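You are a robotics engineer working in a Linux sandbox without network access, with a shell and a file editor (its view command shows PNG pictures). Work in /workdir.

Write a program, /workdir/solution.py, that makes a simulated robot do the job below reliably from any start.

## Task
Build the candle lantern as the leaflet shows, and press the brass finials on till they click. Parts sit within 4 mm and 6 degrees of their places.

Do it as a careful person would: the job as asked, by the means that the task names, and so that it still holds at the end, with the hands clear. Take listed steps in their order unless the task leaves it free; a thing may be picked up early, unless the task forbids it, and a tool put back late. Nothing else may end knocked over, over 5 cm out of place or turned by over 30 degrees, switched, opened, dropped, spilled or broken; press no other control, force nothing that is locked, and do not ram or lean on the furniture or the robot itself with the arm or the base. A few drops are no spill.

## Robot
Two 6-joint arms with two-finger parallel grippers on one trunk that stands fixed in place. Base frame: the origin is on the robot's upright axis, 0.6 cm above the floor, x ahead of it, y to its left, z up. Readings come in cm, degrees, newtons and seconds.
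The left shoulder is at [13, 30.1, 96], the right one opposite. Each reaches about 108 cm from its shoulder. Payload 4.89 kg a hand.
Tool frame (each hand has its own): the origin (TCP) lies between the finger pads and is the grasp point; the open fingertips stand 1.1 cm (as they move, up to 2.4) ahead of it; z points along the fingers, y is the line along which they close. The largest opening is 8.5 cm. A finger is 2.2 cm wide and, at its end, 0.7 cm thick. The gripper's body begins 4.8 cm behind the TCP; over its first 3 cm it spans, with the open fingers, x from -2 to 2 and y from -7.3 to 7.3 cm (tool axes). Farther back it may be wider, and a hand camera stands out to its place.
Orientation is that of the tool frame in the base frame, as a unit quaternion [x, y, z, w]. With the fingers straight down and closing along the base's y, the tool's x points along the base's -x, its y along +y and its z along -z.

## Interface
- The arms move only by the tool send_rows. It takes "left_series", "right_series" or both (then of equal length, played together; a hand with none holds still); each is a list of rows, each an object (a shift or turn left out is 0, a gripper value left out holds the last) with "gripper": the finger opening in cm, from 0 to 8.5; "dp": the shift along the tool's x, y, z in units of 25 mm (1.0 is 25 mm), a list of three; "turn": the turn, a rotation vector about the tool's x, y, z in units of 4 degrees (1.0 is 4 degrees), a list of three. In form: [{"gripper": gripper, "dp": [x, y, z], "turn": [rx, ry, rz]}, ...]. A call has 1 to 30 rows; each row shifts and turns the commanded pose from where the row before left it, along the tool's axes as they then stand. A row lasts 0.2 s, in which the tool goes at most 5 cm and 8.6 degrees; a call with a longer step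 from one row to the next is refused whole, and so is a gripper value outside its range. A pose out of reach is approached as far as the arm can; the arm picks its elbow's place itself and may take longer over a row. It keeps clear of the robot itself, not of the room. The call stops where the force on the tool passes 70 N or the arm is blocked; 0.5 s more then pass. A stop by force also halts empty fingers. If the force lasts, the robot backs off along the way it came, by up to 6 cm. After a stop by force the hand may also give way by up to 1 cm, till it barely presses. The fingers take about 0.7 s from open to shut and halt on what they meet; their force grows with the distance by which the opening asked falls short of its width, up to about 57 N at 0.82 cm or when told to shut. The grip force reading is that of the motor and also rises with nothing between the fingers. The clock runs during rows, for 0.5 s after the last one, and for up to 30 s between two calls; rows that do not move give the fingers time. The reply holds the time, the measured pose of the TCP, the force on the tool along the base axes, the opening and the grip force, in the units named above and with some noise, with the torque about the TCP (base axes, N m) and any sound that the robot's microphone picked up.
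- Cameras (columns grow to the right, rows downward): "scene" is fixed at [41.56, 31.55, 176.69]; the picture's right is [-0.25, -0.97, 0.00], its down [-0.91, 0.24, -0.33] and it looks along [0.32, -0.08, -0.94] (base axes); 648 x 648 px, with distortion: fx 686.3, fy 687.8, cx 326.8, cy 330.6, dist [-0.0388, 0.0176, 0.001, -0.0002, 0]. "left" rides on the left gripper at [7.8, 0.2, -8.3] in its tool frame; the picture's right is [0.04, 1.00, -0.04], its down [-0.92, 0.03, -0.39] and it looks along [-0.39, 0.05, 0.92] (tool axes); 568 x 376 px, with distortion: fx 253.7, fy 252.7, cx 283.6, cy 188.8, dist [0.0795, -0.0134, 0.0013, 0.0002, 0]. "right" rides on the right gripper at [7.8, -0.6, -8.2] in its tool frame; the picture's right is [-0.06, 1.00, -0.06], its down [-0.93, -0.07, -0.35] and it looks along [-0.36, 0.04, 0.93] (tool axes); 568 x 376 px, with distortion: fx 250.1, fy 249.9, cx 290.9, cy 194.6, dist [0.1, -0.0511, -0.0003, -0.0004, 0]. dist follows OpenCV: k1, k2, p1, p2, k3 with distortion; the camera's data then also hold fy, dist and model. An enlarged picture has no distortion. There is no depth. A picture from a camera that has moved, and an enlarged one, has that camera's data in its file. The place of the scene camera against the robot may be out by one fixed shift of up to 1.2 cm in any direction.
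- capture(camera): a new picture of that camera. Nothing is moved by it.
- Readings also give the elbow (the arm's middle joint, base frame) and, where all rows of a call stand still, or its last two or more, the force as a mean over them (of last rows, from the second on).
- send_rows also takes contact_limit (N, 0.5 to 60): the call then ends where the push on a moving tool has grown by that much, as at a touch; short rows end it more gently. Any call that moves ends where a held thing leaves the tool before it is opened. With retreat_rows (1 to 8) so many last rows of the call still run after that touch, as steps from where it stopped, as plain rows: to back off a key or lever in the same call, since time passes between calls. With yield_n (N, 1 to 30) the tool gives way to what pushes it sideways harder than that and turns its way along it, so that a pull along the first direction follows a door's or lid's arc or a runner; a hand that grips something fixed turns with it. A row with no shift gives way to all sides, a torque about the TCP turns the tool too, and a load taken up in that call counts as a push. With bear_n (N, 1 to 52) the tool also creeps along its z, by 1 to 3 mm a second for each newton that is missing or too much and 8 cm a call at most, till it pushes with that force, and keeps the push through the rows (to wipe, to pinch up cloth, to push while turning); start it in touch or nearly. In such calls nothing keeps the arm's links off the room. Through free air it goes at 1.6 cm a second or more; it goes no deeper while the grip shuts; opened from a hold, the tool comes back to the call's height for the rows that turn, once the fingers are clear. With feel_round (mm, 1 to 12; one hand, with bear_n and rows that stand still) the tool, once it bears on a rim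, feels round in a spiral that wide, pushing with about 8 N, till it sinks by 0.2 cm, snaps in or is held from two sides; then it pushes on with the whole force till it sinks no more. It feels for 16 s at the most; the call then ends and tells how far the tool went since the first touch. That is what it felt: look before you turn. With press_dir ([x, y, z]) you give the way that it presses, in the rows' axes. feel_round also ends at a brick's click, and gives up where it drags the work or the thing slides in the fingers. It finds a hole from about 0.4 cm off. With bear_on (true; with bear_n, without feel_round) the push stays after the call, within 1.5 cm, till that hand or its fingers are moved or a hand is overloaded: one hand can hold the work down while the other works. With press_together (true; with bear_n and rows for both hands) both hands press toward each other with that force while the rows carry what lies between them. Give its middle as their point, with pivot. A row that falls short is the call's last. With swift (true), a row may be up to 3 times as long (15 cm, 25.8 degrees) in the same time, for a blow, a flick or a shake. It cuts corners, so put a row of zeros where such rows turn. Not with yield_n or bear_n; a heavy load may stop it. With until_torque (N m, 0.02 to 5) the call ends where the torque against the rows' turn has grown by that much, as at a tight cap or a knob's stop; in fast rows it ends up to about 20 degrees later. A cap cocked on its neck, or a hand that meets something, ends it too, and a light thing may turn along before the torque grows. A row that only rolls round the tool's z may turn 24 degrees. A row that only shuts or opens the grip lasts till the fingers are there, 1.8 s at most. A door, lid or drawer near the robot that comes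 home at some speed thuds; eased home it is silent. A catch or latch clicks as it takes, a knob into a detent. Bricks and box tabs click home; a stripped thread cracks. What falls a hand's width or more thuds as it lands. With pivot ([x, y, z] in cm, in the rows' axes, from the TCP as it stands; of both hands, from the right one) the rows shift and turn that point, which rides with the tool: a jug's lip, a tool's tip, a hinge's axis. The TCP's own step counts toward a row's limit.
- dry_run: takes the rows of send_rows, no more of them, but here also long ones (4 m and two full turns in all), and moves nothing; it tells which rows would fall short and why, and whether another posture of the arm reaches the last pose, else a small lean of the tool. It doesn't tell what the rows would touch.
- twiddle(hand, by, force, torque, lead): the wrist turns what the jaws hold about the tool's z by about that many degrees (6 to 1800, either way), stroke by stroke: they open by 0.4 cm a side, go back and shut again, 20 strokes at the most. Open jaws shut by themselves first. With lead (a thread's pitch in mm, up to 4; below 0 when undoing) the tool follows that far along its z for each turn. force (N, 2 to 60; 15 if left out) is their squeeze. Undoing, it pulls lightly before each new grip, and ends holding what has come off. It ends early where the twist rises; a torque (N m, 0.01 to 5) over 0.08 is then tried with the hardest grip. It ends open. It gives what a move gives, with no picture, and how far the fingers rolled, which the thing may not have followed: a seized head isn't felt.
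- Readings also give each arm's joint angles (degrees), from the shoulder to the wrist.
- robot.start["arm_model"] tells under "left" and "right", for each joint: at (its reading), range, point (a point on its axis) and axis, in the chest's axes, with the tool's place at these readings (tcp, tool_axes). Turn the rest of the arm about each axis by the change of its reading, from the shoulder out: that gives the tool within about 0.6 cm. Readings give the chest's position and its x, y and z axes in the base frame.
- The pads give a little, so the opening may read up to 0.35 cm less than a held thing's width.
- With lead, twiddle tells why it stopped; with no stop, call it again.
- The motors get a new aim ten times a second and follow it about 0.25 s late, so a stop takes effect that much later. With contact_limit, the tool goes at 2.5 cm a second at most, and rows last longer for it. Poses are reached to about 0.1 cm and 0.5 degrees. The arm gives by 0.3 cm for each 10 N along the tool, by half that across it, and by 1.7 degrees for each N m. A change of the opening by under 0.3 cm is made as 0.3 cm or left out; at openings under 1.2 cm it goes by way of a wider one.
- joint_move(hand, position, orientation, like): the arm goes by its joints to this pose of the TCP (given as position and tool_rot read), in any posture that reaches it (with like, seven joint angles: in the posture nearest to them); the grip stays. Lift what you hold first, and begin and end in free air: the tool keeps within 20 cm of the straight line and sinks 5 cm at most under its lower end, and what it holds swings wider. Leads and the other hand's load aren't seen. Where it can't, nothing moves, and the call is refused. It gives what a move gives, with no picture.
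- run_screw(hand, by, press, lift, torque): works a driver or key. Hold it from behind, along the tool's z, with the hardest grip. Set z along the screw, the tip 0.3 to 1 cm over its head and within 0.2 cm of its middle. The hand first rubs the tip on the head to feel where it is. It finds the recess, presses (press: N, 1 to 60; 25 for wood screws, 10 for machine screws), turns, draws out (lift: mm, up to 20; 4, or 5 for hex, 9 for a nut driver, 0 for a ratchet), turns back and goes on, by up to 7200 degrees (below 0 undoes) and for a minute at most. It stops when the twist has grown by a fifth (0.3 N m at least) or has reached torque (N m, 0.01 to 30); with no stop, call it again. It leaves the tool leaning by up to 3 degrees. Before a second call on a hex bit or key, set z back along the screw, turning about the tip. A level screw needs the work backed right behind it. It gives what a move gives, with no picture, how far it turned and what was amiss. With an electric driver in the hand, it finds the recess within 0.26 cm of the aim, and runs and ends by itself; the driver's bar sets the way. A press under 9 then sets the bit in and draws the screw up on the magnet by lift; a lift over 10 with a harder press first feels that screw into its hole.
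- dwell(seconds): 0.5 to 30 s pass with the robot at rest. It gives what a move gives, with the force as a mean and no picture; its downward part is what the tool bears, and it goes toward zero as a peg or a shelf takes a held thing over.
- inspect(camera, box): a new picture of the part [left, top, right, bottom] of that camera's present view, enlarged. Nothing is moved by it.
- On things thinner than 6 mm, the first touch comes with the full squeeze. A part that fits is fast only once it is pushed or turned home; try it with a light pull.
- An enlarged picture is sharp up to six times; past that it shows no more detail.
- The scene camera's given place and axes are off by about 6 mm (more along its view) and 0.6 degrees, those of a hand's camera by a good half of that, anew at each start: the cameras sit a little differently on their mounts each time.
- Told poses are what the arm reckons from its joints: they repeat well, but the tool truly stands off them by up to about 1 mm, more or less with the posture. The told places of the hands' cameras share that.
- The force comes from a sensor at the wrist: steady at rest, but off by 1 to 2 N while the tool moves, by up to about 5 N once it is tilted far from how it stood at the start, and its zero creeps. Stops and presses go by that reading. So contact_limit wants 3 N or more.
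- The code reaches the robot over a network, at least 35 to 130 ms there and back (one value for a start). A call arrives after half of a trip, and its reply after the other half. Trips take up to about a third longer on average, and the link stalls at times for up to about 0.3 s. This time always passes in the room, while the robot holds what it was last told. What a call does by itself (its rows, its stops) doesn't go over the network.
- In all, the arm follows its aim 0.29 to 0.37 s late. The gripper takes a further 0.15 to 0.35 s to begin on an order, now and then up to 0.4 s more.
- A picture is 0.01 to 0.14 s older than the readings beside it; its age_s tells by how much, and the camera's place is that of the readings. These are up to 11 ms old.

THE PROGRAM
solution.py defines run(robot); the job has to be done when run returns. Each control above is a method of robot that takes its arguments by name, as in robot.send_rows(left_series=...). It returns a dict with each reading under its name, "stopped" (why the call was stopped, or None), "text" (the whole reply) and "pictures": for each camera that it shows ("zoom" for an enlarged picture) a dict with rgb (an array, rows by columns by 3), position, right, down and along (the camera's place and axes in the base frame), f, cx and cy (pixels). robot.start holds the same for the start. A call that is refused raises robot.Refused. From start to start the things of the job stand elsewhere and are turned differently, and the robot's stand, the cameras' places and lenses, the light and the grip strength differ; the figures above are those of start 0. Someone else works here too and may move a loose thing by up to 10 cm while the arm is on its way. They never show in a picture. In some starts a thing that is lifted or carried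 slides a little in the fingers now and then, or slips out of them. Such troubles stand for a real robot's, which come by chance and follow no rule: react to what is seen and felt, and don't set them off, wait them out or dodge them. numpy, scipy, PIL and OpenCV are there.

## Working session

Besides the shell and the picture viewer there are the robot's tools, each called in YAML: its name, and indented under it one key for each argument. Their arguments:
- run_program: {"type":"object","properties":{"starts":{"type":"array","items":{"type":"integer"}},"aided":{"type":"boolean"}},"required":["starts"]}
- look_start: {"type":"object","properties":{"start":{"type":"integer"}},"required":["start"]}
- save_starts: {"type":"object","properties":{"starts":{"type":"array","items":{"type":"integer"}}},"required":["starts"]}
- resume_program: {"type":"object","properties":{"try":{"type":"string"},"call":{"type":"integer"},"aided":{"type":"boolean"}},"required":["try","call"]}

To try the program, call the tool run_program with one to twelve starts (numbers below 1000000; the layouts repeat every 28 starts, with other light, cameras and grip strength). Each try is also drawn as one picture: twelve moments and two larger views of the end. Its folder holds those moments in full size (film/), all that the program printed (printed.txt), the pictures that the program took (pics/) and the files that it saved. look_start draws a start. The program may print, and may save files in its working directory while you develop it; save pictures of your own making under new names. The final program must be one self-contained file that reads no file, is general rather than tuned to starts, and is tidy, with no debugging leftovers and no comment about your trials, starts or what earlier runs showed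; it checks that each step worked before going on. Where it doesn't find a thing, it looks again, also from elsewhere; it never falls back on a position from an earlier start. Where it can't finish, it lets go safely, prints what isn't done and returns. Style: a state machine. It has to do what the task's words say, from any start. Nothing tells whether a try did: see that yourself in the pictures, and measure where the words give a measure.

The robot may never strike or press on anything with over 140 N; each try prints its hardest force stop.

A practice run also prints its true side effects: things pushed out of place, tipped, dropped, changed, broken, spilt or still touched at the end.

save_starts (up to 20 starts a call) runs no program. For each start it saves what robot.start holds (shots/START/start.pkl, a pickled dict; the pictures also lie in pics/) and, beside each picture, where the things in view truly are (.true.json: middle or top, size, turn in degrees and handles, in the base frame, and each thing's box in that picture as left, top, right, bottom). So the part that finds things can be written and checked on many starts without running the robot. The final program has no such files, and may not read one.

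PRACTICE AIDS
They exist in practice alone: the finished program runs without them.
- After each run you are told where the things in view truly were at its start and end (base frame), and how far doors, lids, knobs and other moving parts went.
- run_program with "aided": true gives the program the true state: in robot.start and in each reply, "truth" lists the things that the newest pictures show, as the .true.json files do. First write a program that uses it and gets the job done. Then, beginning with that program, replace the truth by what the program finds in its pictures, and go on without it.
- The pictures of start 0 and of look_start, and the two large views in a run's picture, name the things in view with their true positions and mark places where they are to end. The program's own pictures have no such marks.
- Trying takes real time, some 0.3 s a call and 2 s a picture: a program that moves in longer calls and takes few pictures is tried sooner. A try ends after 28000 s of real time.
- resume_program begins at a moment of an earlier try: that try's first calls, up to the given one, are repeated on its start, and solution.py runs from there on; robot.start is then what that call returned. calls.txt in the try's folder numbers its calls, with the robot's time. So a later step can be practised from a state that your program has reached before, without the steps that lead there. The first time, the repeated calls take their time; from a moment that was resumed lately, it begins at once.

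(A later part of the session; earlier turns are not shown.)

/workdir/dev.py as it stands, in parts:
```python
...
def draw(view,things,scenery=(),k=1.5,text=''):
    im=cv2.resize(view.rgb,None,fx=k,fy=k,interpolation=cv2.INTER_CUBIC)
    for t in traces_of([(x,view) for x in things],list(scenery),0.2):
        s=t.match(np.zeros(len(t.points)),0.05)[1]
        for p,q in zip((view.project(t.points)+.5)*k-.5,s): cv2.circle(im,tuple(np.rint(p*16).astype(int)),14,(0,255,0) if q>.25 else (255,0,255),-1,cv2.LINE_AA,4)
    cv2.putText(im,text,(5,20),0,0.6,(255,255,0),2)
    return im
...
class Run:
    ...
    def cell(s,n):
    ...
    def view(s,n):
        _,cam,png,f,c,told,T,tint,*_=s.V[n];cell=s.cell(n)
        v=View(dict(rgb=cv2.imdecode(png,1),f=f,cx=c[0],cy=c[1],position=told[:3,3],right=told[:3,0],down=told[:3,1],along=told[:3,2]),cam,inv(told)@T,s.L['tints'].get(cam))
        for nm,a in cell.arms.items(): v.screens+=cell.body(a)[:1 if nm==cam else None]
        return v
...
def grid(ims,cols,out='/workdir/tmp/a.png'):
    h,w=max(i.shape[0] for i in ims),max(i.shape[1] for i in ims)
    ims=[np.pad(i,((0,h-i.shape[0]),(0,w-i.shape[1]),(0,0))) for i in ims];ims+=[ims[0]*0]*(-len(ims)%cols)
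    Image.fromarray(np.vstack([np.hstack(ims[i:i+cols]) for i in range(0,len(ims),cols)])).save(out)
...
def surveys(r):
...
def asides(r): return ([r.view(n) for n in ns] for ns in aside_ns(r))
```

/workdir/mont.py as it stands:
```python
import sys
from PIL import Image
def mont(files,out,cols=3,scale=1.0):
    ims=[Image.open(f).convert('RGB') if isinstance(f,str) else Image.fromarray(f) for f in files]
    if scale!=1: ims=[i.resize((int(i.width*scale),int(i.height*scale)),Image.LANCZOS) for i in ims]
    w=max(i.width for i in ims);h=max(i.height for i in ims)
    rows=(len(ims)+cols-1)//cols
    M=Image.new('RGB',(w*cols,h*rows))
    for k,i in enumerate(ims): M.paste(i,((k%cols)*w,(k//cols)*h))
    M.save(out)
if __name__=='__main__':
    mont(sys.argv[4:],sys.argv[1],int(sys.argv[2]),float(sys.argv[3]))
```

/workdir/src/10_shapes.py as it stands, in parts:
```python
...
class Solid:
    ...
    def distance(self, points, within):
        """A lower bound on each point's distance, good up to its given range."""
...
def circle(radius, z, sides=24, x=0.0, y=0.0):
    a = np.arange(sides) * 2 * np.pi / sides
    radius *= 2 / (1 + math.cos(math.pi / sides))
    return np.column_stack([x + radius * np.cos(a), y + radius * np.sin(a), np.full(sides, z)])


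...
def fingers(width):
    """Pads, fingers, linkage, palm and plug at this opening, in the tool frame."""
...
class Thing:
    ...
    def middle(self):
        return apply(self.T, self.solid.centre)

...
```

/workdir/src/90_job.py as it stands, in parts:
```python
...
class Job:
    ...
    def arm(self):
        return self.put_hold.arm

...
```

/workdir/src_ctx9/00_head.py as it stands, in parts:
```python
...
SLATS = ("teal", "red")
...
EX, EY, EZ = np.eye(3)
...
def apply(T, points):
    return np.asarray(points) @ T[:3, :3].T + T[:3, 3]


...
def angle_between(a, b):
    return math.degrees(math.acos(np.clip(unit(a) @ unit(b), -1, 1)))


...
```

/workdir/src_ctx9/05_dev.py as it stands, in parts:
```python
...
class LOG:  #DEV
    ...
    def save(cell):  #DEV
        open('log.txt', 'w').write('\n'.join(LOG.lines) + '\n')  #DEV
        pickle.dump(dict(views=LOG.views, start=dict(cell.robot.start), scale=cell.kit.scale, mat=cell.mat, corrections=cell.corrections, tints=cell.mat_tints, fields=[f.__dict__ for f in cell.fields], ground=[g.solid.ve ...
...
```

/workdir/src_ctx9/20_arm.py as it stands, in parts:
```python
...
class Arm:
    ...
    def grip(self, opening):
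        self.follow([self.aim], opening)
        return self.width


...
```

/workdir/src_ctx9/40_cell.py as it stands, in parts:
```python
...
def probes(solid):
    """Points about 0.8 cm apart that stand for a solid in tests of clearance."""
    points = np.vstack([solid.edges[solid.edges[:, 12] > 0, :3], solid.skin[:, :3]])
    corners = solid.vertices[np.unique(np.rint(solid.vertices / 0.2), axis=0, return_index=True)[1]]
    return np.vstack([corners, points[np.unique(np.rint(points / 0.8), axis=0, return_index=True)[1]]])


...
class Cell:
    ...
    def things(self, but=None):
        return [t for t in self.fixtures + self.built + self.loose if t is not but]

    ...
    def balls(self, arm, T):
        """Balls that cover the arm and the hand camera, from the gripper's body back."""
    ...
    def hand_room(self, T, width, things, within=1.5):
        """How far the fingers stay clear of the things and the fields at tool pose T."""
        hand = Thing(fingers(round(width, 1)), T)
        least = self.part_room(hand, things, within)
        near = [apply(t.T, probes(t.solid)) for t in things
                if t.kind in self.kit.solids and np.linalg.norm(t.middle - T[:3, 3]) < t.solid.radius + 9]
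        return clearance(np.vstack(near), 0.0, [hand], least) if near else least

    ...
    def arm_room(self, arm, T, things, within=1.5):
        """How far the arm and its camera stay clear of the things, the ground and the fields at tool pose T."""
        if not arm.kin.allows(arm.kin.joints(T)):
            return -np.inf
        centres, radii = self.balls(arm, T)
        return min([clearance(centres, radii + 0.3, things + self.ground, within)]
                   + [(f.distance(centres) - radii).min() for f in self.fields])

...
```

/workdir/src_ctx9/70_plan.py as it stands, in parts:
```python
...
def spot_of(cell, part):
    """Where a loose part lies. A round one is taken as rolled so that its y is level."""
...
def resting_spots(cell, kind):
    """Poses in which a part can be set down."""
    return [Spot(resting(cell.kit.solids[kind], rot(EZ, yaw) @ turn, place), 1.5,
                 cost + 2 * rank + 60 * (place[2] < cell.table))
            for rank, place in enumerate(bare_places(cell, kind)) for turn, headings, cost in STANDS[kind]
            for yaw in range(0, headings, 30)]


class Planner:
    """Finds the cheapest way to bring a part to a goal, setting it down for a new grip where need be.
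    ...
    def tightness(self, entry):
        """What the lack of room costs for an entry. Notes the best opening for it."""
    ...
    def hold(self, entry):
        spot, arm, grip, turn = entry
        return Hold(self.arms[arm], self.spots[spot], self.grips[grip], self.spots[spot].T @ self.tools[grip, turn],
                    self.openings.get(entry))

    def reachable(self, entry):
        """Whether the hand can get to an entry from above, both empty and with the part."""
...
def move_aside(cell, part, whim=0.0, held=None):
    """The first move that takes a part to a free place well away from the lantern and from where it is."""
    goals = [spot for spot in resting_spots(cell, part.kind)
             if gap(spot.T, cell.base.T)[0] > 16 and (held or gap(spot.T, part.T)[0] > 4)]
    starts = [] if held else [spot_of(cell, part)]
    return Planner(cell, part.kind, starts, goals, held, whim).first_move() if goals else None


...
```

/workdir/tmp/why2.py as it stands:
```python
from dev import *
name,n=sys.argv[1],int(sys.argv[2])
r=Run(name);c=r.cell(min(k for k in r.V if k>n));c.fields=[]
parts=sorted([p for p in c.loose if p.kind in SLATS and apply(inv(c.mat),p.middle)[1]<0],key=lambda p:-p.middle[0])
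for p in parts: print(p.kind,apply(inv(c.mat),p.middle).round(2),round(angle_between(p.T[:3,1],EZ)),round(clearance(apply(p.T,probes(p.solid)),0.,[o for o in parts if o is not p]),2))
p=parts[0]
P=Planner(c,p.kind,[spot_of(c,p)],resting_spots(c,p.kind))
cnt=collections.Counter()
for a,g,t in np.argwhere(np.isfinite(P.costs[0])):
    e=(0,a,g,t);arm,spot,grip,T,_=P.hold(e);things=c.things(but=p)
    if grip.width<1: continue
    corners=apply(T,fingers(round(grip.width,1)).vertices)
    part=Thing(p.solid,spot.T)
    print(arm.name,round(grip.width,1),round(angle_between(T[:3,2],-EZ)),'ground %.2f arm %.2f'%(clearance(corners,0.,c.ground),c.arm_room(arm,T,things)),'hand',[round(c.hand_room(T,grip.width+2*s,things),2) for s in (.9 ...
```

```bash
cd /workdir && cat dev.py | head -90; ./py tmp/why2.py 035_start141 174 | cut -c1-200 | head -50
```

```text
import glob,pickle,sys,time,json,os
for _f in sorted(glob.glob('/workdir/src/*.py')): exec(compile(open(_f).read(),_f,'exec'))
from PIL import Image
from rect import hcat,vcat,loadpic
from mont import mont
np.set_printoptions(precision=3,suppress=True,linewidth=170)
def draw(view,things,scenery=(),k=1.5,text=''):
    im=cv2.resize(view.rgb,None,fx=k,fy=k,interpolation=cv2.INTER_CUBIC)
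    for t in traces_of([(x,view) for x in things],list(scenery),0.2):
        s=t.match(np.zeros(len(t.points)),0.05)[1]
        for p,q in zip((view.project(t.points)+.5)*k-.5,s): cv2.circle(im,tuple(np.rint(p*16).astype(int)),14,(0,255,0) if q>.25 else (255,0,255),-1,cv2.LINE_AA,4)
    cv2.putText(im,text,(5,20),0,0.6,(255,255,0),2)
    return im
def show(T): return np.r_[T[:3,3],rotvec(T[:3,:3])].round(2)
from scipy.spatial import cKDTree
class Dims:
    "dev: free part sizes"
    def __init__(s,things,kind,names,scale):
        s.things,s.kind,s.names,s.scale=things,kind,names,scale;s.used=np.zeros(len(names));s.build()
    def solid(s):
        k=Kit.__new__(Kit);k.scale=s.scale
        for n,v in Kit.SIZES.items(): setattr(k,n,v*s.scale)
        return k.slat(s.kind) if s.kind in('teal','red') else getattr(k,s.kind)()
    def build(s):
        so=s.solid()
        for t in s.things:t.solid=so
        s.alt=[]
        for n in s.names:
            Kit.SIZES[n]+=1e-5;s.alt.append(cKDTree(s.solid().edges[:,:3]));Kit.SIZES[n]-=1e-5
    def slope(s,tr):
        J=np.zeros((len(tr.points),len(s.names)))
        if any(tr.thing is t for t in s.things):
            x=apply(inv(tr.thing.T),tr.points);pl=tr.pull@tr.thing.T[:3,:3]
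            for k,a in enumerate(s.alt):
                d,i=a.query(x);J[:,k]=np.where(d<1e-3,((a.data[i]-x)*pl).sum(1)/1e-5*0.2,0)
        return J
    def move(s,step):
        s.used+=step
        for n,d in zip(s.names,step):Kit.SIZES[n]+=d*0.2
        s.build()
    def __str__(s): return ', '.join(f'{n}={Kit.SIZES[n]:.3f}' for n in s.names)
def shotview(s,cam='scene'):
    p=dict(pickle.load(open(f'shots/{s}/start.pkl','rb'))['pictures'][cam])
    K=np.array([[p['f'],0,p['cx']],[0,p['fy'],p['cy']],[0,0,1]]);K2=K.copy();K2[1,1]=p['f']
    p['rgb']=cv2.undistort(p['rgb'],K,np.array(p['dist']),None,K2);return View(p,cam,np.eye(4))
class FakeRobot:
    class Refused(Exception): pass
    def __init__(s,start): s.start=start
SURV=[0,1,2,3,4,5,6,7,8,37,10,11,12,13,14,15,16,17,57]
def survey_log(s):
    "-> cell (calibrated), {tag:[views]}"
    f=sorted(glob.glob(f'/workdir/runs/00[89]_start{s}/log.pkl')+glob.glob(f'/workdir/runs/010_start{s}/log.pkl'))[0]
    L=pickle.load(open(f,'rb'));cell=Cell(FakeRobot(L['start']));cell.kit=Kit(L['scale']);cell.corrections=L['corrections']
    set_base(cell,Thing(cell.kit.solids['base'],L['base'],'base'));V={}
    for tag,cam,png,f,c,told,st in L['views']:
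        v=View(dict(rgb=cv2.imdecode(png,1),f=f,cx=c[0],cy=c[1],position=told[:3,3],right=told[:3,0],down=told[:3,1],along=told[:3,2]),cam,cell.corrections[cam])
        for n,a in cell.arms.items():
            a.at,a.joints,a.width=st[n];a.aim=a.at.copy();v.screens+=cell.body(a)[:1 if n==cam else None]
        V.setdefault(tag,[]).append(v)
    for v in [V['cal'][1],V['onlook'][0],V['onlook'][-1]]: learn_tint(cell,v)
    for vs in V.values():
        for v in vs: v.mat_tint=cell.mat_tints[v.camera]
    return cell,V
LC=np.array([(190,190,170),(120,60,20),(0,160,170),(220,0,0),(80,30,90),(130,170,255),(255,255,255),(255,190,0),(0,255,0),(0,0,0),(255,0,255)],np.uint8)
def labels(v):
    im=LC[np.argmax(list(v.colours.values()),0)];im[v.screened]//=2;return im
def truth(s): return json.load(open(f'/workdir/shots/{s}/pics/000_scene.true.json'))['things']
def found_cell(s):
    L=pickle.load(open(f'/workdir/tmp/cell{s}.pkl','rb'));cell=Cell(FakeRobot(L['start']));cell.kit=Kit(L['scale'])
    set_base(cell,Thing(cell.kit.solids['base'],L['base'],'base'))
    found,LT,tiers,F,m=pickle.load(open(f'/workdir/tmp/found{s}.pkl','rb'))
    th=[Thing(cell.kit.solids[k],T,k,rest=fixrest(r)) for k,T,r in found]
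    cell.fixtures=[t for t in th if t.kind=='rack']+[Thing(Solid([(block((-21,21),(0,29.7),(-.2,0)),"")],spacing=.8),LT,'leaflet')]
    cell.loose=[t for t in th if t.kind!='rack']
    for d in F:
        f=Field.__new__(Field);f.__dict__=d;cell.fields.append(f)
    cell.ground=[slab(cell,*DESK,(-40,-MAT_THICKNESS)),slab(cell,*m,(-2,0))]
    return cell,tiers
def fixrest(r):
    if r[2][1]>10: return ANYHOW
    return Rest((r[0],r[0]) if np.isscalar(r[0]) else r[0],r[1],r[2])
class Run:
    def __init__(s,name):
        s.dir=sorted(glob.glob(f'/workdir/runs/{name}' if isinstance(name,str) else f'/workdir/runs/*_start{name}'))[-1]
        s.L=pickle.load(open(s.dir+'/log.pkl','rb'));s.V={v[0]:v for v in s.L['views']};s.kit=Kit(s.L['scale'])
    def cell(s,n):
        L=s.L;cell=Cell(FakeRobot(L['start']));cell.kit=s.kit;cell.mat=L['mat'];cell.corrections=dict(L['corrections']);cell.mat_tints=L['tints']
        cell.ground=[Thing(Solid([(g,'')],spacing=20),cell.mat) for g in L['ground']]
        for d in L['fields']:
            f=Field.__new__(Field);f.__dict__=d;cell.fields.append(f)
teal [  4.14 -28.86   1.92] 4 -0.16
red [  0.86 -28.85   2.04] 1 -0.22
teal [ -2.42 -28.85   2.08] 4 -0.27
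red [ -5.67 -28.84   2.09] 10 -0.23
red [ -8.93 -28.86   2.24] 7 -0.27
teal [-12.35 -28.84   1.19] 23 -0.18
left 2.8 60 ground 1.50 arm -5.23 hand [-0.27, -0.23, -0.2, -0.23] lift [0.0, -0.06] inf
left 4.4 45 ground 1.50 arm 1.12 hand [-0.12, -0.25, -0.27, -0.22] lift [0.0, -0.06] inf
left 2.8 60 ground 1.50 arm -5.23 hand [-0.27, -0.23, -0.21, -0.23] lift [0.0, -0.06] inf
left 4.4 60 ground 1.50 arm -3.54 hand [-0.19, -0.28, -0.27, -0.26] lift [0.0, -0.06] inf
right 2.8 61 ground 1.50 arm -0.73 hand [-0.27, -0.23, -0.2, -0.23] lift [0.0, -0.06] inf
right 4.4 61 ground 1.50 arm -0.78 hand [-0.19, -0.28, -0.27, -0.26] lift [0.0, -0.06] inf
right 2.8 46 ground 1.50 arm 1.50 hand [-0.26, -0.26, -0.21, -0.2] lift [0.0, -0.06] inf
right 4.4 46 ground 1.50 arm 1.50 hand [-0.11, -0.25, -0.28, -0.22] lift [0.0, -0.06] inf
right 2.8 31 ground 1.50 arm 1.50 hand [-0.23, -0.27, -0.22, -0.15] lift [0.0, -0.06] inf
right 4.4 31 ground 1.50 arm 1.50 hand [-0.06, -0.21, -0.28, -0.27] lift [0.0, -0.06] inf
right 2.8 16 ground 1.50 arm 1.50 hand [-0.21, -0.28, -0.23, -0.15] lift [0.0, -0.06] inf
right 4.4 16 ground 1.50 arm 1.50 hand [-0.02, -0.19, -0.28, -0.27] lift [0.0, -0.06] inf
right 4.4 4 ground 1.50 arm 1.50 hand [-0.0, -0.18, -0.27, -0.2] lift [0.0, -0.06] inf
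right 2.8 16 ground 1.50 arm 1.50 hand [-0.21, -0.28, -0.23, -0.21] lift [0.0, -0.06] inf
right 4.4 16 ground 1.50 arm 1.50 hand [-0.01, -0.05, -0.2, -0.27] lift [0.0, -0.06] inf
right 2.8 31 ground 1.50 arm 1.50 hand [-0.23, -0.27, -0.22, -0.15] lift [0.0, -0.06] inf
right 4.4 31 ground 1.50 arm 1.50 hand [-0.05, -0.2, -0.28, -0.27] lift [0.0, -0.06] inf
right 2.8 46 ground 1.50 arm 1.50 hand [-0.26, -0.26, -0.21, -0.2] lift [0.0, -0.06] inf
right 4.4 46 ground 1.50 arm 1.50 hand [-0.11, -0.24, -0.28, -0.21] lift [0.0, -0.06] inf
right 2.8 61 ground 1.50 arm 1.50 hand [-0.27, -0.23, -0.21, -0.23] lift [0.0, -0.06] inf
right 4.4 61 ground 1.50 arm 1.50 hand [-0.18, -0.28, -0.28, -0.25] lift [0.0, -0.06] inf
```

```bash
cd /workdir && grep "stock\|closer\|nudge \|move \|SETBACK" runs/035_start141/log.txt | cut -c1-200 | awk '$1>=357' | head -70
```

```text
357 903 stock 11 [] []
357 903 nudge right [90.05, -17.48, 80.89, 120.31, -123.64, 10.53] [90.16, -13.69, 80.89, 120.31, -123.64, 10.53]
382 977 stock 10 [('teal', [4.5, -29.8, 1.8], (0.88, 570, 0.91, False))] [('teal', (0.31, 652, 0.61, False)), ('teal', (0.32, 767, 0.57, False)), ('teal', (0.37, 574, 0.48, False)), ('teal', (0.3, 589
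388 1019 closer teal 3 0.98 [4.48, -29.71, 1.88, 77.25, 76.46, 63.38]
388 1019 move left red None [28.76, 1.8] [30.0, 1.8] [17.0, 71.0, 32.0, 113.0, 63.0, 107.0] [20.0, 50.0, 80.0, 141.0, 62.0, 113.0] [3.8, 2.24, 0.0, -29.58, -110.4, 110.4]
391 1033 nudge right [78.5, -17.25, 79.8, -106.95, 107.71, -33.96] [93.3, -17.36, 79.8, -106.95, 107.71, -33.96]
417 1106 stock 10 [('teal', [0.2, -35.5, 0.7], (0.89, 687, 0.85, False))] [('teal', (0.34, 660, 0.44, False))]
423 1145 closer teal 3 0.94 [0.2, -35.43, 0.69, 67.18, 93.03, 111.0]
423 1145 nudge right [89.42, -17.17, 80.96, 122.74, -125.41, 38.9] [89.69, -4.37, 80.96, 122.74, -125.41, 38.9]
448 1200 stock 10 [('teal', [4.5, -29.8, 1.9], (0.89, 577, 0.92, False))] [('teal', (0.36, 785, 0.41, False)), ('teal', (0.33, 595, 0.6, False)), ('teal', (0.34, 778, 0.51, False)), ('teal', (0.35, 78
454 1240 closer teal 3 0.94 [0.22, -35.45, 0.67, 66.9, 93.07, 111.24]
460 1256 closer teal 3 0.98 [4.48, -29.71, 1.9, 60.97, -61.82, -74.45]
460 1256 move left red None [30.33, 1.8] [30.0, 1.8] [16.0, 70.0, 34.0, 114.0, 61.0, 108.0] [20.0, 50.0, 80.0, 141.0, 62.0, 113.0] [3.8, 2.24, 0.0, -29.58, -110.4, 110.4]
463 1271 nudge right [78.6, -17.25, 79.79, -106.95, 107.7, -33.96] [93.4, -17.36, 79.79, -106.95, 107.7, -33.96]
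489 1342 stock 10 [('teal', [0.2, -35.4, 0.7], (0.89, 697, 0.85, False))] [('teal', (0.34, 658, 0.35, False)), ('teal', (0.34, 657, 0.35, False)), ('teal', (0.32, 645, 0.32, False))]
495 1386 closer red 3 0.96 [1.26, -29.55, 2.09, 82.23, 82.19, 59.9]
501 1394 closer teal 3 0.95 [0.26, -35.49, 0.7, 66.28, 92.95, 111.25]
501 1394 SETBACK there is no way to bring a teal slat to its place
524 1436 stock 11 [] []
530 1467 closer red 3 0.93 [1.27, -29.52, 2.12, 82.22, 82.21, 59.98]
536 1479 closer teal 3 0.97 [4.51, -29.71, 1.9, 61.0, -61.43, -74.29]
542 1488 closer teal 3 0.91 [0.24, -35.5, 0.7, 66.23, 93.02, 111.31]
542 1488 SETBACK there is no way to bring a teal slat to its place
564 1538 stock 11 [] []
570 1571 closer red 3 0.95 [1.27, -29.55, 2.07, 82.31, 82.18, 59.95]
576 1587 closer teal 3 0.97 [4.52, -29.71, 1.89, 60.93, -61.35, -74.36]
582 1596 closer teal 3 0.97 [0.26, -35.5, 0.72, 66.26, 92.88, 111.37]
582 1596 SETBACK there is no way to bring a teal slat to its place
603 1637 stock 11 [] [('teal', (0.46, 350, 0.83, False)), ('teal', (0.41, 324, 0.9, False)), ('teal', (0.4, 232, 0.8, False)), ('teal', (0.33, 255, 0.79, False)), ('teal', (0.63, 335, 0.85, False)), (
609 1681 closer red 3 0.96 [1.28, -29.54, 2.07, 82.23, 82.17, 59.98]
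615 1697 closer teal 3 0.98 [4.52, -29.72, 1.92, 60.79, -61.26, -74.42]
621 1706 closer teal 3 0.97 [0.27, -35.5, 0.72, 66.22, 92.92, 111.31]
621 1706 SETBACK there is no way to bring a teal slat to its place
642 1747 stock 11 [] [('teal', (0.3, 364, 0.86, False)), ('teal', (0.26, 330, 0.89, False)), ('teal', (0.39, 350, 0.78, False)), ('teal', (0.38, 253, 0.84, False)), ('teal', (0.47, 339, 0.82, False)),
648 1791 closer red 3 0.95 [1.27, -29.55, 2.08, 82.18, 82.2, 59.92]
654 1807 closer teal 3 0.98 [4.51, -29.74, 1.91, 60.84, -61.37, -74.35]
660 1816 closer teal 3 0.98 [0.27, -35.49, 0.67, 66.1, 92.84, 111.35]
660 1816 SETBACK there is no way to bring a teal slat to its place
684 1862 stock 11 [] [('teal', (0.38, 427, 0.76, False)), ('teal', (0.39, 371, 0.92, False)), ('teal', (0.3, 406, 0.9, False)), ('teal', (0.25, 349, 0.92, False)), ('teal', (0.45, 454, 0.76, False)), 
690 1906 closer red 3 0.97 [1.26, -29.56, 2.11, 82.31, 82.32, 59.77]
696 1923 closer teal 3 0.98 [4.52, -29.73, 1.91, 60.78, -61.27, -74.41]
702 1932 closer teal 3 0.97 [0.27, -35.47, 0.7, 66.23, 93.05, 111.26]
702 1932 SETBACK there is no way to bring a teal slat to its place
725 1983 stock 11 [] [('teal', (0.33, 386, 0.89, False)), ('teal', (0.35, 386, 0.92, False)), ('teal', (0.43, 386, 0.9, False)), ('teal', (0.31, 386, 0.92, False)), ('teal', (0.35, 362, 0.92, False)),
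731 2027 closer red 3 0.97 [1.28, -29.55, 2.1, 82.27, 82.2, 59.92]
737 2043 closer teal 3 0.97 [4.52, -29.71, 1.89, 61.01, -61.44, -74.38]
743 2052 closer teal 3 0.96 [0.24, -35.49, 0.73, 66.3, 92.88, 111.34]
743 2052 SETBACK there is no way to bring a teal slat to its place
764 2092 stock 11 [] [('teal', (0.39, 300, 0.82, False)), ('teal', (0.32, 303, 0.77, False)), ('teal', (0.34, 217, 0.83, False)), ('teal', (0.22, 315, 0.62, False)), ('teal', (0.39, 324, 0.47, False))
770 2136 closer red 3 0.96 [1.28, -29.56, 2.09, 82.24, 82.27, 59.85]
776 2152 closer teal 3 0.98 [4.53, -29.7, 1.92, 60.98, -61.45, -74.32]
782 2161 closer teal 3 0.97 [0.26, -35.49, 0.7, 66.19, 92.92, 111.33]
782 2161 SETBACK there is no way to bring a teal slat to its place
```

```bash
cd /workdir && sed -n 90,140p dev.py; cat > tmp/v.py <<'EOF'
from dev import *
r=Run('035_start141')
ks=[k for k in r.V if 218<k<=224]+[k for k in r.V if 524<k<=542]
print(ks)
ims=[]
for k in ks:
    c=r.cell(min(j for j in r.V if j>(224 if k<300 else 542)));v=r.view(k)
    parts=[p for p in c.loose if p.kind in SLATS]
    ims.append(draw(v,parts,c.things(),430/v.rgb.shape[1],str(k)))
grid(ims,3)
EOF
./py tmp/v.py
```

```text
            f=Field.__new__(Field);f.__dict__=d;cell.fields.append(f)
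        v=s.V[max(k for k in s.V if k<=n)]
        sol=dict(s.kit.solids,leaflet=Solid([(block((-21,21),(0,29.7),(-.2,0)),"")],spacing=.8))
        cell.fixtures,cell.built,cell.loose=[[Thing(sol[k],T.copy(),k,rest=r and fixrest(r)) for k,T,r in g] for g in v[9]]
        for nm,a in cell.arms.items(): a.at,a.joints,a.width=v[8][nm];a.aim=a.at.copy()
        return cell
    def view(s,n):
        _,cam,png,f,c,told,T,tint,*_=s.V[n];cell=s.cell(n)
        v=View(dict(rgb=cv2.imdecode(png,1),f=f,cx=c[0],cy=c[1],position=told[:3,3],right=told[:3,0],down=told[:3,1],along=told[:3,2]),cam,inv(told)@T,s.L['tints'].get(cam))
        for nm,a in cell.arms.items(): v.screens+=cell.body(a)[:1 if nm==cam else None]
        return v
    def replay(s,n):
        "cell at view n whose look() hands out the logged views from n on"
        cell=s.cell(n);it=iter(sorted(k for k in s.V if k>=n));cell.seen=[]
        def look(cam,*a):
            v=next(v for v in map(s.view,it) if v.camera==cam);cell.seen.append(v);return v
        cell.look=look;return cell
    def pics(s,ns,cols=3,k=1.0,over=True,out='/workdir/tmp/a.png'):
        ims=[]
        for n in ns:
            c=s.cell(n);v=s.view(n);im=draw(v,c.things() if over else [],c.things(),k*(1 if v.camera!='scene' else 376/648),f'{n} {v.camera}')
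            ims.append(im)
        grid(ims,cols,out)
def grid(ims,cols,out='/workdir/tmp/a.png'):
    h,w=max(i.shape[0] for i in ims),max(i.shape[1] for i in ims)
    ims=[np.pad(i,((0,h-i.shape[0]),(0,w-i.shape[1]),(0,0))) for i in ims];ims+=[ims[0]*0]*(-len(ims)%cols)
    Image.fromarray(np.vstack([np.hstack(ims[i:i+cols]) for i in range(0,len(ims),cols)])).save(out)
def events(r,state):
    "(call no of last view, kind) of the refits in a state"
    out={};st=None
    for l in open(r.dir+'/log.txt'):
        w=l.split()
        if len(w)>3 and w[3]=='cpu': st=w[2]
        if len(w)>3 and w[2]=='refit' and st==state: out[int(w[0])]=w[3]
    return out.items()
def surveys(r):
    "(cell, views) of each survey of a run"
    a=None
    for l in open(r.dir+'/log.txt'):
        w=l.split()
        if len(w)>3 and w[2]=='SURVEY': a=int(w[0])
        if len(w)>3 and w[2]=='stock':
            b=int(w[0]);yield b,r.cell(b),[r.view(n) for n in r.V if a<n<=b and n not in sum(aside_ns(r),[])]

def aside_ns(r):
    for l in open(r.dir+'/log.txt'):
        w=l.split()
        if len(w)>2 and w[2]=='aside': yield [n for n in r.V if n<=int(w[0])][-3:]
def asides(r): return ([r.view(n) for n in ns] for ns in aside_ns(r))
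[220, 222, 224, 526, 528, 530, 532, 534, 536, 538, 540, 542]
```

View /workdir/tmp/a.png

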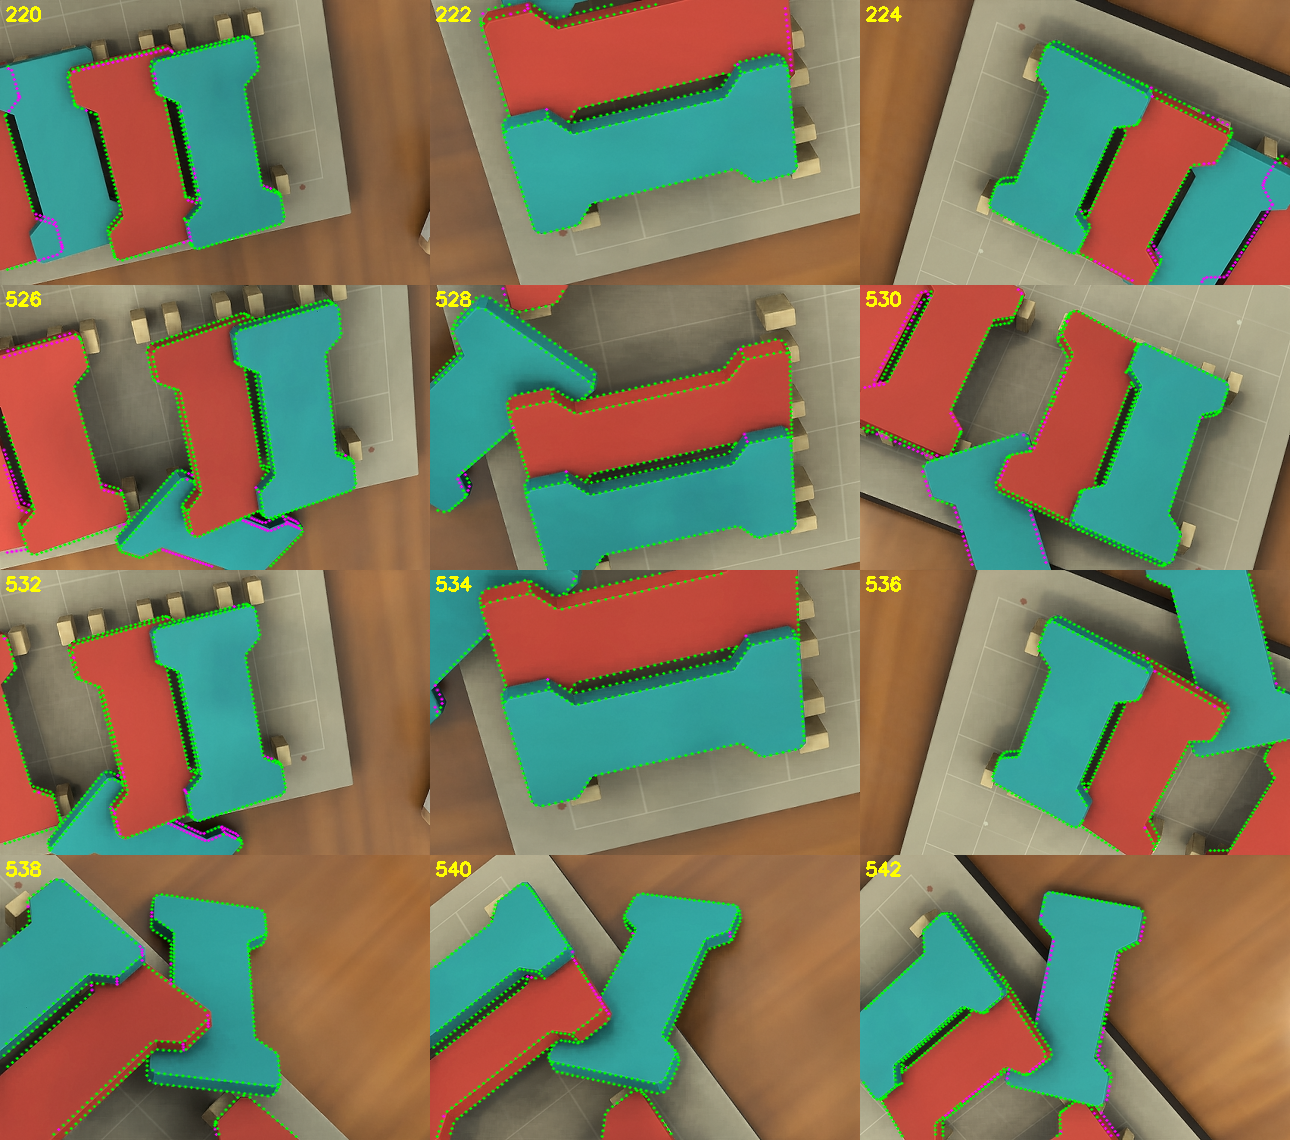

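```bash
cd /workdir && awk '($1>=194 && $1<=199)||($1>=388 && $1<=397)||($1>=423 && $1<=429)' runs/035_start141/log.txt | grep -v "freer\|likeliest" | cut -c1-210; ./py tmp/why2.py 035_start141 543 | cut -c1-200 | head -30
```

```text
194 420 stock 12 [] []
194 420 PREPARE cpu 154
194 420 PLAN cpu 154
194 420 NUDGE cpu 178
194 420 nudge left [90.27, -3.23, 80.86, 107.68, 106.97, -33.95] [90.25, -6.03, 80.86, 107.68, 106.97, -33.95]
195 455    > left 19  [90.3, -3.23, 85.01] w 0.0 F [0.8, -2.5, 2.1]  
196 458    > left 11 {'contact_limit': 6.0} [90.3, -3.22, 80.83] w 0.0 F [0.4, -2.2, 1.9]  
197 461    > left 11 {'contact_limit': 6.0} [90.33, -5.92, 80.95] w 0.0 F [0.7, -0.2, 4.6]  
198 462    > left 2  [90.22, -5.03, 80.84] w 0.0 F [0.4, -3.2, 2.0]  
199 470    > left 19 {'contact_limit': 15.0} [89.04, -4.66, 98.9] w 0.0 F [1.0, -2.6, 1.8]  
199 470 SURVEY cpu 180
388 1019 closer teal 3 0.98 [4.48, -29.71, 1.88, 77.25, 76.46, 63.38]
388 1019 PREPARE cpu 375
388 1019 PLAN cpu 375
388 1019 move left red None [28.76, 1.8] [30.0, 1.8] [17.0, 71.0, 32.0, 113.0, 63.0, 107.0] [20.0, 50.0, 80.0, 141.0, 62.0, 113.0] [3.8, 2.24, 0.0, -29.58, -110.4, 110.4]
388 1019 PICK cpu 379
389 1027    > right 14  [40.46, -15.59, 116.48] w 8.51 F [-2.9, 0.2, 0.5]  
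390 1033    > left 25  [87.04, -6.77, 83.19] w 6.23 F [0.2, -2.3, 1.2]  
391 1033   refit red 0.25 [0.69, 132.0] [-0.07, -0.39, -0.02, -3.09, 0.31, -3.33]
391 1033   refit red 0.5 [0.9, 113.0] [-0.03, -0.51, -0.04, 8.85, -0.06, -3.03]
391 1033   colour 0.84 0.84
391 1033 PREPARE cpu 380
391 1033 PLAN cpu 380
391 1033 NUDGE cpu 386
391 1033 nudge right [78.5, -17.25, 79.8, -106.95, 107.71, -33.96] [93.3, -17.36, 79.8, -106.95, 107.71, -33.96]
392 1054    > left 25  [60.27, 44.33, 108.81] w 8.51 F [1.6, -3.2, 1.4]  
393 1058    > right 17  [78.44, -17.12, 83.78] w 0.0 F [-2.1, 1.1, 1.2]  
394 1061    > right 10 {'contact_limit': 6.0} [78.46, -17.25, 79.75] w 0.0 F [-2.2, 0.9, 1.8]  
395 1064    > right 30 {'contact_limit': 6.0} [80.76, -17.32, 79.75] w 0.0 F [-2.2, 0.8, 1.0]  {'stopped': "stopped in row 10 (right hand): TOUCH; the commanded pose now lies on the row's line, as far alon
396 1065    > right 2  [79.73, -17.3, 79.71] w 0.0 F [-1.6, 0.8, 1.2]  
397 1074    > right 20 {'contact_limit': 15.0} [79.72, -17.26, 99.01] w 0.0 F [-2.3, 0.8, 0.6]  
397 1074 SURVEY cpu 395
423 1145 closer teal 3 0.94 [0.2, -35.43, 0.69, 67.18, 93.03, 111.0]
423 1145 PREPARE cpu 422
423 1145 PLAN cpu 422
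423 1145 NUDGE cpu 427
423 1145 nudge right [89.42, -17.17, 80.96, 122.74, -125.41, 38.9] [89.69, -4.37, 80.96, 122.74, -125.41, 38.9]
424 1154    > right 9  [89.42, -17.17, 84.95] w 0.0 F [-1.1, 1.5, 1.2]  
425 1157    > right 10 {'contact_limit': 6.0} [89.45, -17.18, 81.0] w 0.0 F [-1.3, 1.4, 1.2]  
426 1159    > right 30 {'contact_limit': 6.0} [89.46, -16.46, 81.12] w 0.0 F [-1.5, 0.0, 1.6]  {'stopped': "stopped in row 5 (right hand): TOUCH; the commanded pose now lies on the row's line, as far along
427 1160    > right 2  [89.42, -17.42, 80.97] w 0.0 F [-1.4, 1.6, 0.6]  
428 1168    > right 18 {'contact_limit': 15.0} [89.34, -17.43, 98.81] w 0.0 F [-1.3, 1.1, 0.3]  
428 1168 SURVEY cpu 428
429 1171    > right 12  [57.08, -3.07, 108.44] w 8.47 F [-3.0, 0.2, 0.8]  
teal [  4.51 -29.71   1.9 ] 11 -0.05
red [  1.27 -29.52   2.12] 18 -0.0
teal [  0.24 -35.5    0.71] 21 0.12
red [ -5.4  -28.86   1.94] 11 -0.16
red [ -8.77 -28.86   1.66] 6 -0.28
right 2.8 61 ground 1.32 arm -0.55 hand [0.06, 0.05, 0.05, 0.06] lift [0.0, 0.0] inf
right 4.4 61 ground 1.16 arm -0.64 hand [0.03, -0.0, -0.02, -0.03] lift [0.0, 0.0] inf
right 2.8 46 ground 1.32 arm 1.50 hand [0.1, 0.07, 0.06, 0.06] lift [0.0, 0.0] 24.08281608315185
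right 4.4 46 ground 1.17 arm 1.50 hand [0.11, 0.04, 0.01, -0.03] lift [0.0, 0.0] 23.49305193401967
right 2.8 32 ground 1.32 arm 1.50 hand [0.13, 0.09, 0.07, 0.06] lift [0.0, 0.0] 22.131218634792514
right 2.8 32 ground 1.32 arm 1.50 hand [0.13, 0.09, 0.07, 0.06] lift [0.0, 0.0] 22.131218634792514
right 4.4 32 ground 1.18 arm 1.50 hand [0.17, 0.07, 0.03, -0.03] lift [0.0, 0.0] 19.92071869342119
right 2.8 46 ground 1.32 arm 1.50 hand [0.1, 0.07, 0.06, 0.06] lift [0.0, 0.0] 24.08281608315185
right 4.4 46 ground 1.18 arm 1.50 hand [0.11, 0.04, 0.01, -0.03] lift [0.0, 0.0] 23.323899487514904
right 2.8 61 ground 1.32 arm 1.50 hand [0.06, 0.05, 0.05, 0.06] lift [0.0, 0.0] 26.62101217246352
right 4.4 61 ground 1.17 arm 1.50 hand [0.04, 0.0, -0.01, -0.03] lift [0.0, 0.0] 27.7542483707203
```

```bash
cd /workdir && cat > tmp/why3.py <<'EOF'
from dev import *
name,n=sys.argv[1],int(sys.argv[2]);k=int(sys.argv[3]) if len(sys.argv)>3 else 0
r=Run(name);c=r.cell(min(k for k in r.V if k>n))
parts=sorted([p for p in c.loose if p.kind in SLATS and apply(inv(c.mat),p.middle)[1]<0],key=lambda p:-p.middle[0])
p=parts[k]
goals=resting_spots(c,p.kind);print(len(goals))
P=Planner(c,p.kind,[spot_of(c,p)],goals)
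for a,g,t in np.argwhere(np.isfinite(P.costs[0])):
    e=(0,a,g,t);arm,spot,grip,T,_=P.hold(e);things=c.things(but=p)
    if grip.width<1: continue
    pts=apply(T,probes(fingers(round(grip.width+1.1,1))))
    ti=P.tightness(e)
    print(arm.name,round(grip.width,1),round(angle_between(T[:3,2],-EZ)),'arm %.2f'%(c.arm_room(arm,T,things)),'hand',[round(c.hand_room(T,grip.width+2*s,things),2) for s in (.9,.55,.35,0)],'fields',[round(float(f.distance(pts).min()),2) for f in c.fields],round(ti,1), ti<np.inf and P.reachable(e))
t=time.time();print(move_aside(c,p),time.time()-t)
EOF
./py tmp/why3.py 035_start141 743 | cut -c1-200 | head -30
```

```text
108
right 2.8 61 arm -5.90 hand [0.07, 0.06, 0.06, 0.07] fields [1.02, 8.42] inf False
right 4.4 61 arm -5.90 hand [0.05, 0.01, -0.0, -0.02] fields [1.01, 10.54] inf False
right 2.8 46 arm -5.65 hand [0.11, 0.08, 0.08, 0.07] fields [1.46, 9.13] inf False
right 4.4 46 arm -5.34 hand [0.12, 0.05, 0.02, -0.02] fields [0.91, 11.6] inf False
right 2.8 32 arm -3.47 hand [0.14, 0.1, 0.08, 0.07] fields [1.68, 10.38] inf False
right 2.8 32 arm -3.47 hand [0.14, 0.1, 0.08, 0.07] fields [1.76, 10.38] inf False
right 4.4 32 arm -3.63 hand [0.17, 0.08, 0.04, -0.02] fields [0.73, 7.73] inf False
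right 2.8 46 arm -5.65 hand [0.11, 0.08, 0.08, 0.07] fields [1.46, 8.76] inf False
right 4.4 46 arm -5.28 hand [0.12, 0.05, 0.02, -0.02] fields [0.92, 6.17] inf False
right 2.8 61 arm -5.90 hand [0.07, 0.06, 0.06, 0.07] fields [1.02, 6.79] inf False
right 4.4 61 arm -5.90 hand [0.04, 0.01, -0.01, -0.02] fields [0.91, 4.13] inf False
None 0.4394235610961914
```

```bash
cd /workdir && grep " aside " runs/035_start*/log.txt | cut -c1-200; cat tmp/hf.py; cat > tmp/v.py <<'EOF'
from dev import *
r=Run('035_start141');c=r.cell(745)
f=c.fields[1];h=f.filled.sum(2)*f.step
im=cv2.applyColorMap(np.uint8(h.clip(0,40)*6),cv2.COLORMAP_TURBO)[...,::-1];im[h==0]=255
im=cv2.resize(np.ascontiguousarray(im[::-1,::-1]),None,fx=6,fy=6,interpolation=cv2.INTER_NEAREST)
def px(p):
    q=(apply(inv(c.mat),p)-f.corner)/f.step;return int((h.shape[1]-q[1])*6),int((h.shape[0]-q[0])*6)
parts=sorted([p for p in c.loose if p.kind in SLATS and apply(inv(c.mat),p.middle)[1]<0],key=lambda p:-p.middle[0]);p=parts[0]
P=Planner(c,p.kind,[spot_of(c,p)],resting_spots(c,p.kind))
for a,g,t in np.argwhere(np.isfinite(P.costs[0])):
    arm,spot,grip,T,_=P.hold((0,a,g,t))
    if grip.width>4 and round(angle_between(T[:3,2],-EZ))==32:
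        C,R=c.balls(arm,T)
        for cc,rr in zip(C,R):
            d=f.distance(cc[None])[0]-rr
            cv2.circle(im,px(cc),int(rr/f.step*6),(255,0,0) if d<0 else (0,0,0),1)
            if d<0: print(apply(inv(c.mat),cc).round(1),rr,round(d,1))
b,cc,views=list(surveys(r))[-1]
ims=[cv2.resize(v.rgb,(380,252)) for v in [x for x in views if x.camera=='right'][:2]+[list(asides(r))[1][0]]]
Image.fromarray(np.vstack([im,np.hstack(ims)])).save('tmp/a.png')
EOF
./py tmp/v.py
```

```text
runs/035_start101/log.txt:25 30 aside 0
runs/035_start101/log.txt:44 56 aside 0
runs/035_start141/log.txt:25 32 aside 200 [16.51, 20.5, 23.68] [77.14, 78.42, 79.47] [36.71, 38.79, 41.18]
runs/035_start141/log.txt:42 57 aside 357 [-4.46, 18.11, 23.68] [-57.26, 77.72, 79.47] [16.47, 37.62, 41.18]
runs/035_start66/log.txt:26 30 aside 0
runs/035_start66/log.txt:41 51 aside 0
runs/035_start70/log.txt:25 31 aside 0
runs/035_start70/log.txt:42 56 aside 0
runs/035_start71/log.txt:25 32 aside 0
runs/035_start71/log.txt:44 60 aside 0
from dev import *
ims=[]
for name in sys.argv[1:]:
    r=Run(name);b,c,views=next(surveys(r));c=r.cell(min([k for k in r.V if k>b] or [b]))
    A=list(asides(r))
    for vs in A: c.peaks=np.vstack([c.peaks,tall_points(c,vs)])
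    for vv in (views,views+[vs[0] for vs in A]):
        f=map_surroundings(Survey(c,vv,c.things()),FLANK)[1]
        H=f.filled.sum(2)*0.8
        im=cv2.resize(cv2.applyColorMap((H*7).clip(0,255).astype(np.uint8),cv2.COLORMAP_VIRIDIS)[::-1,::-1,::-1],None,fx=3,fy=3,interpolation=cv2.INTER_NEAREST)
        cv2.putText(im,name[9:],(270,20),0,0.6,(255,255,255),2);ims.append(im)
grid(ims,2)
[ -5.5 -59.4  27.3] 5.0 -1.0
[ -0.7 -59.3  26.4] 5.0 -2.0
[ -0.7 -59.3  26.4] 5.5 -2.5
[ -0.8 -54.8  26.4] 5.5 -1.9
[ -0.9 -50.4  26.4] 5.5 -3.6
[ -1.  -45.9  26.4] 5.5 -0.2
[ -1.  -45.9  26.4] 5.5 -0.2
```

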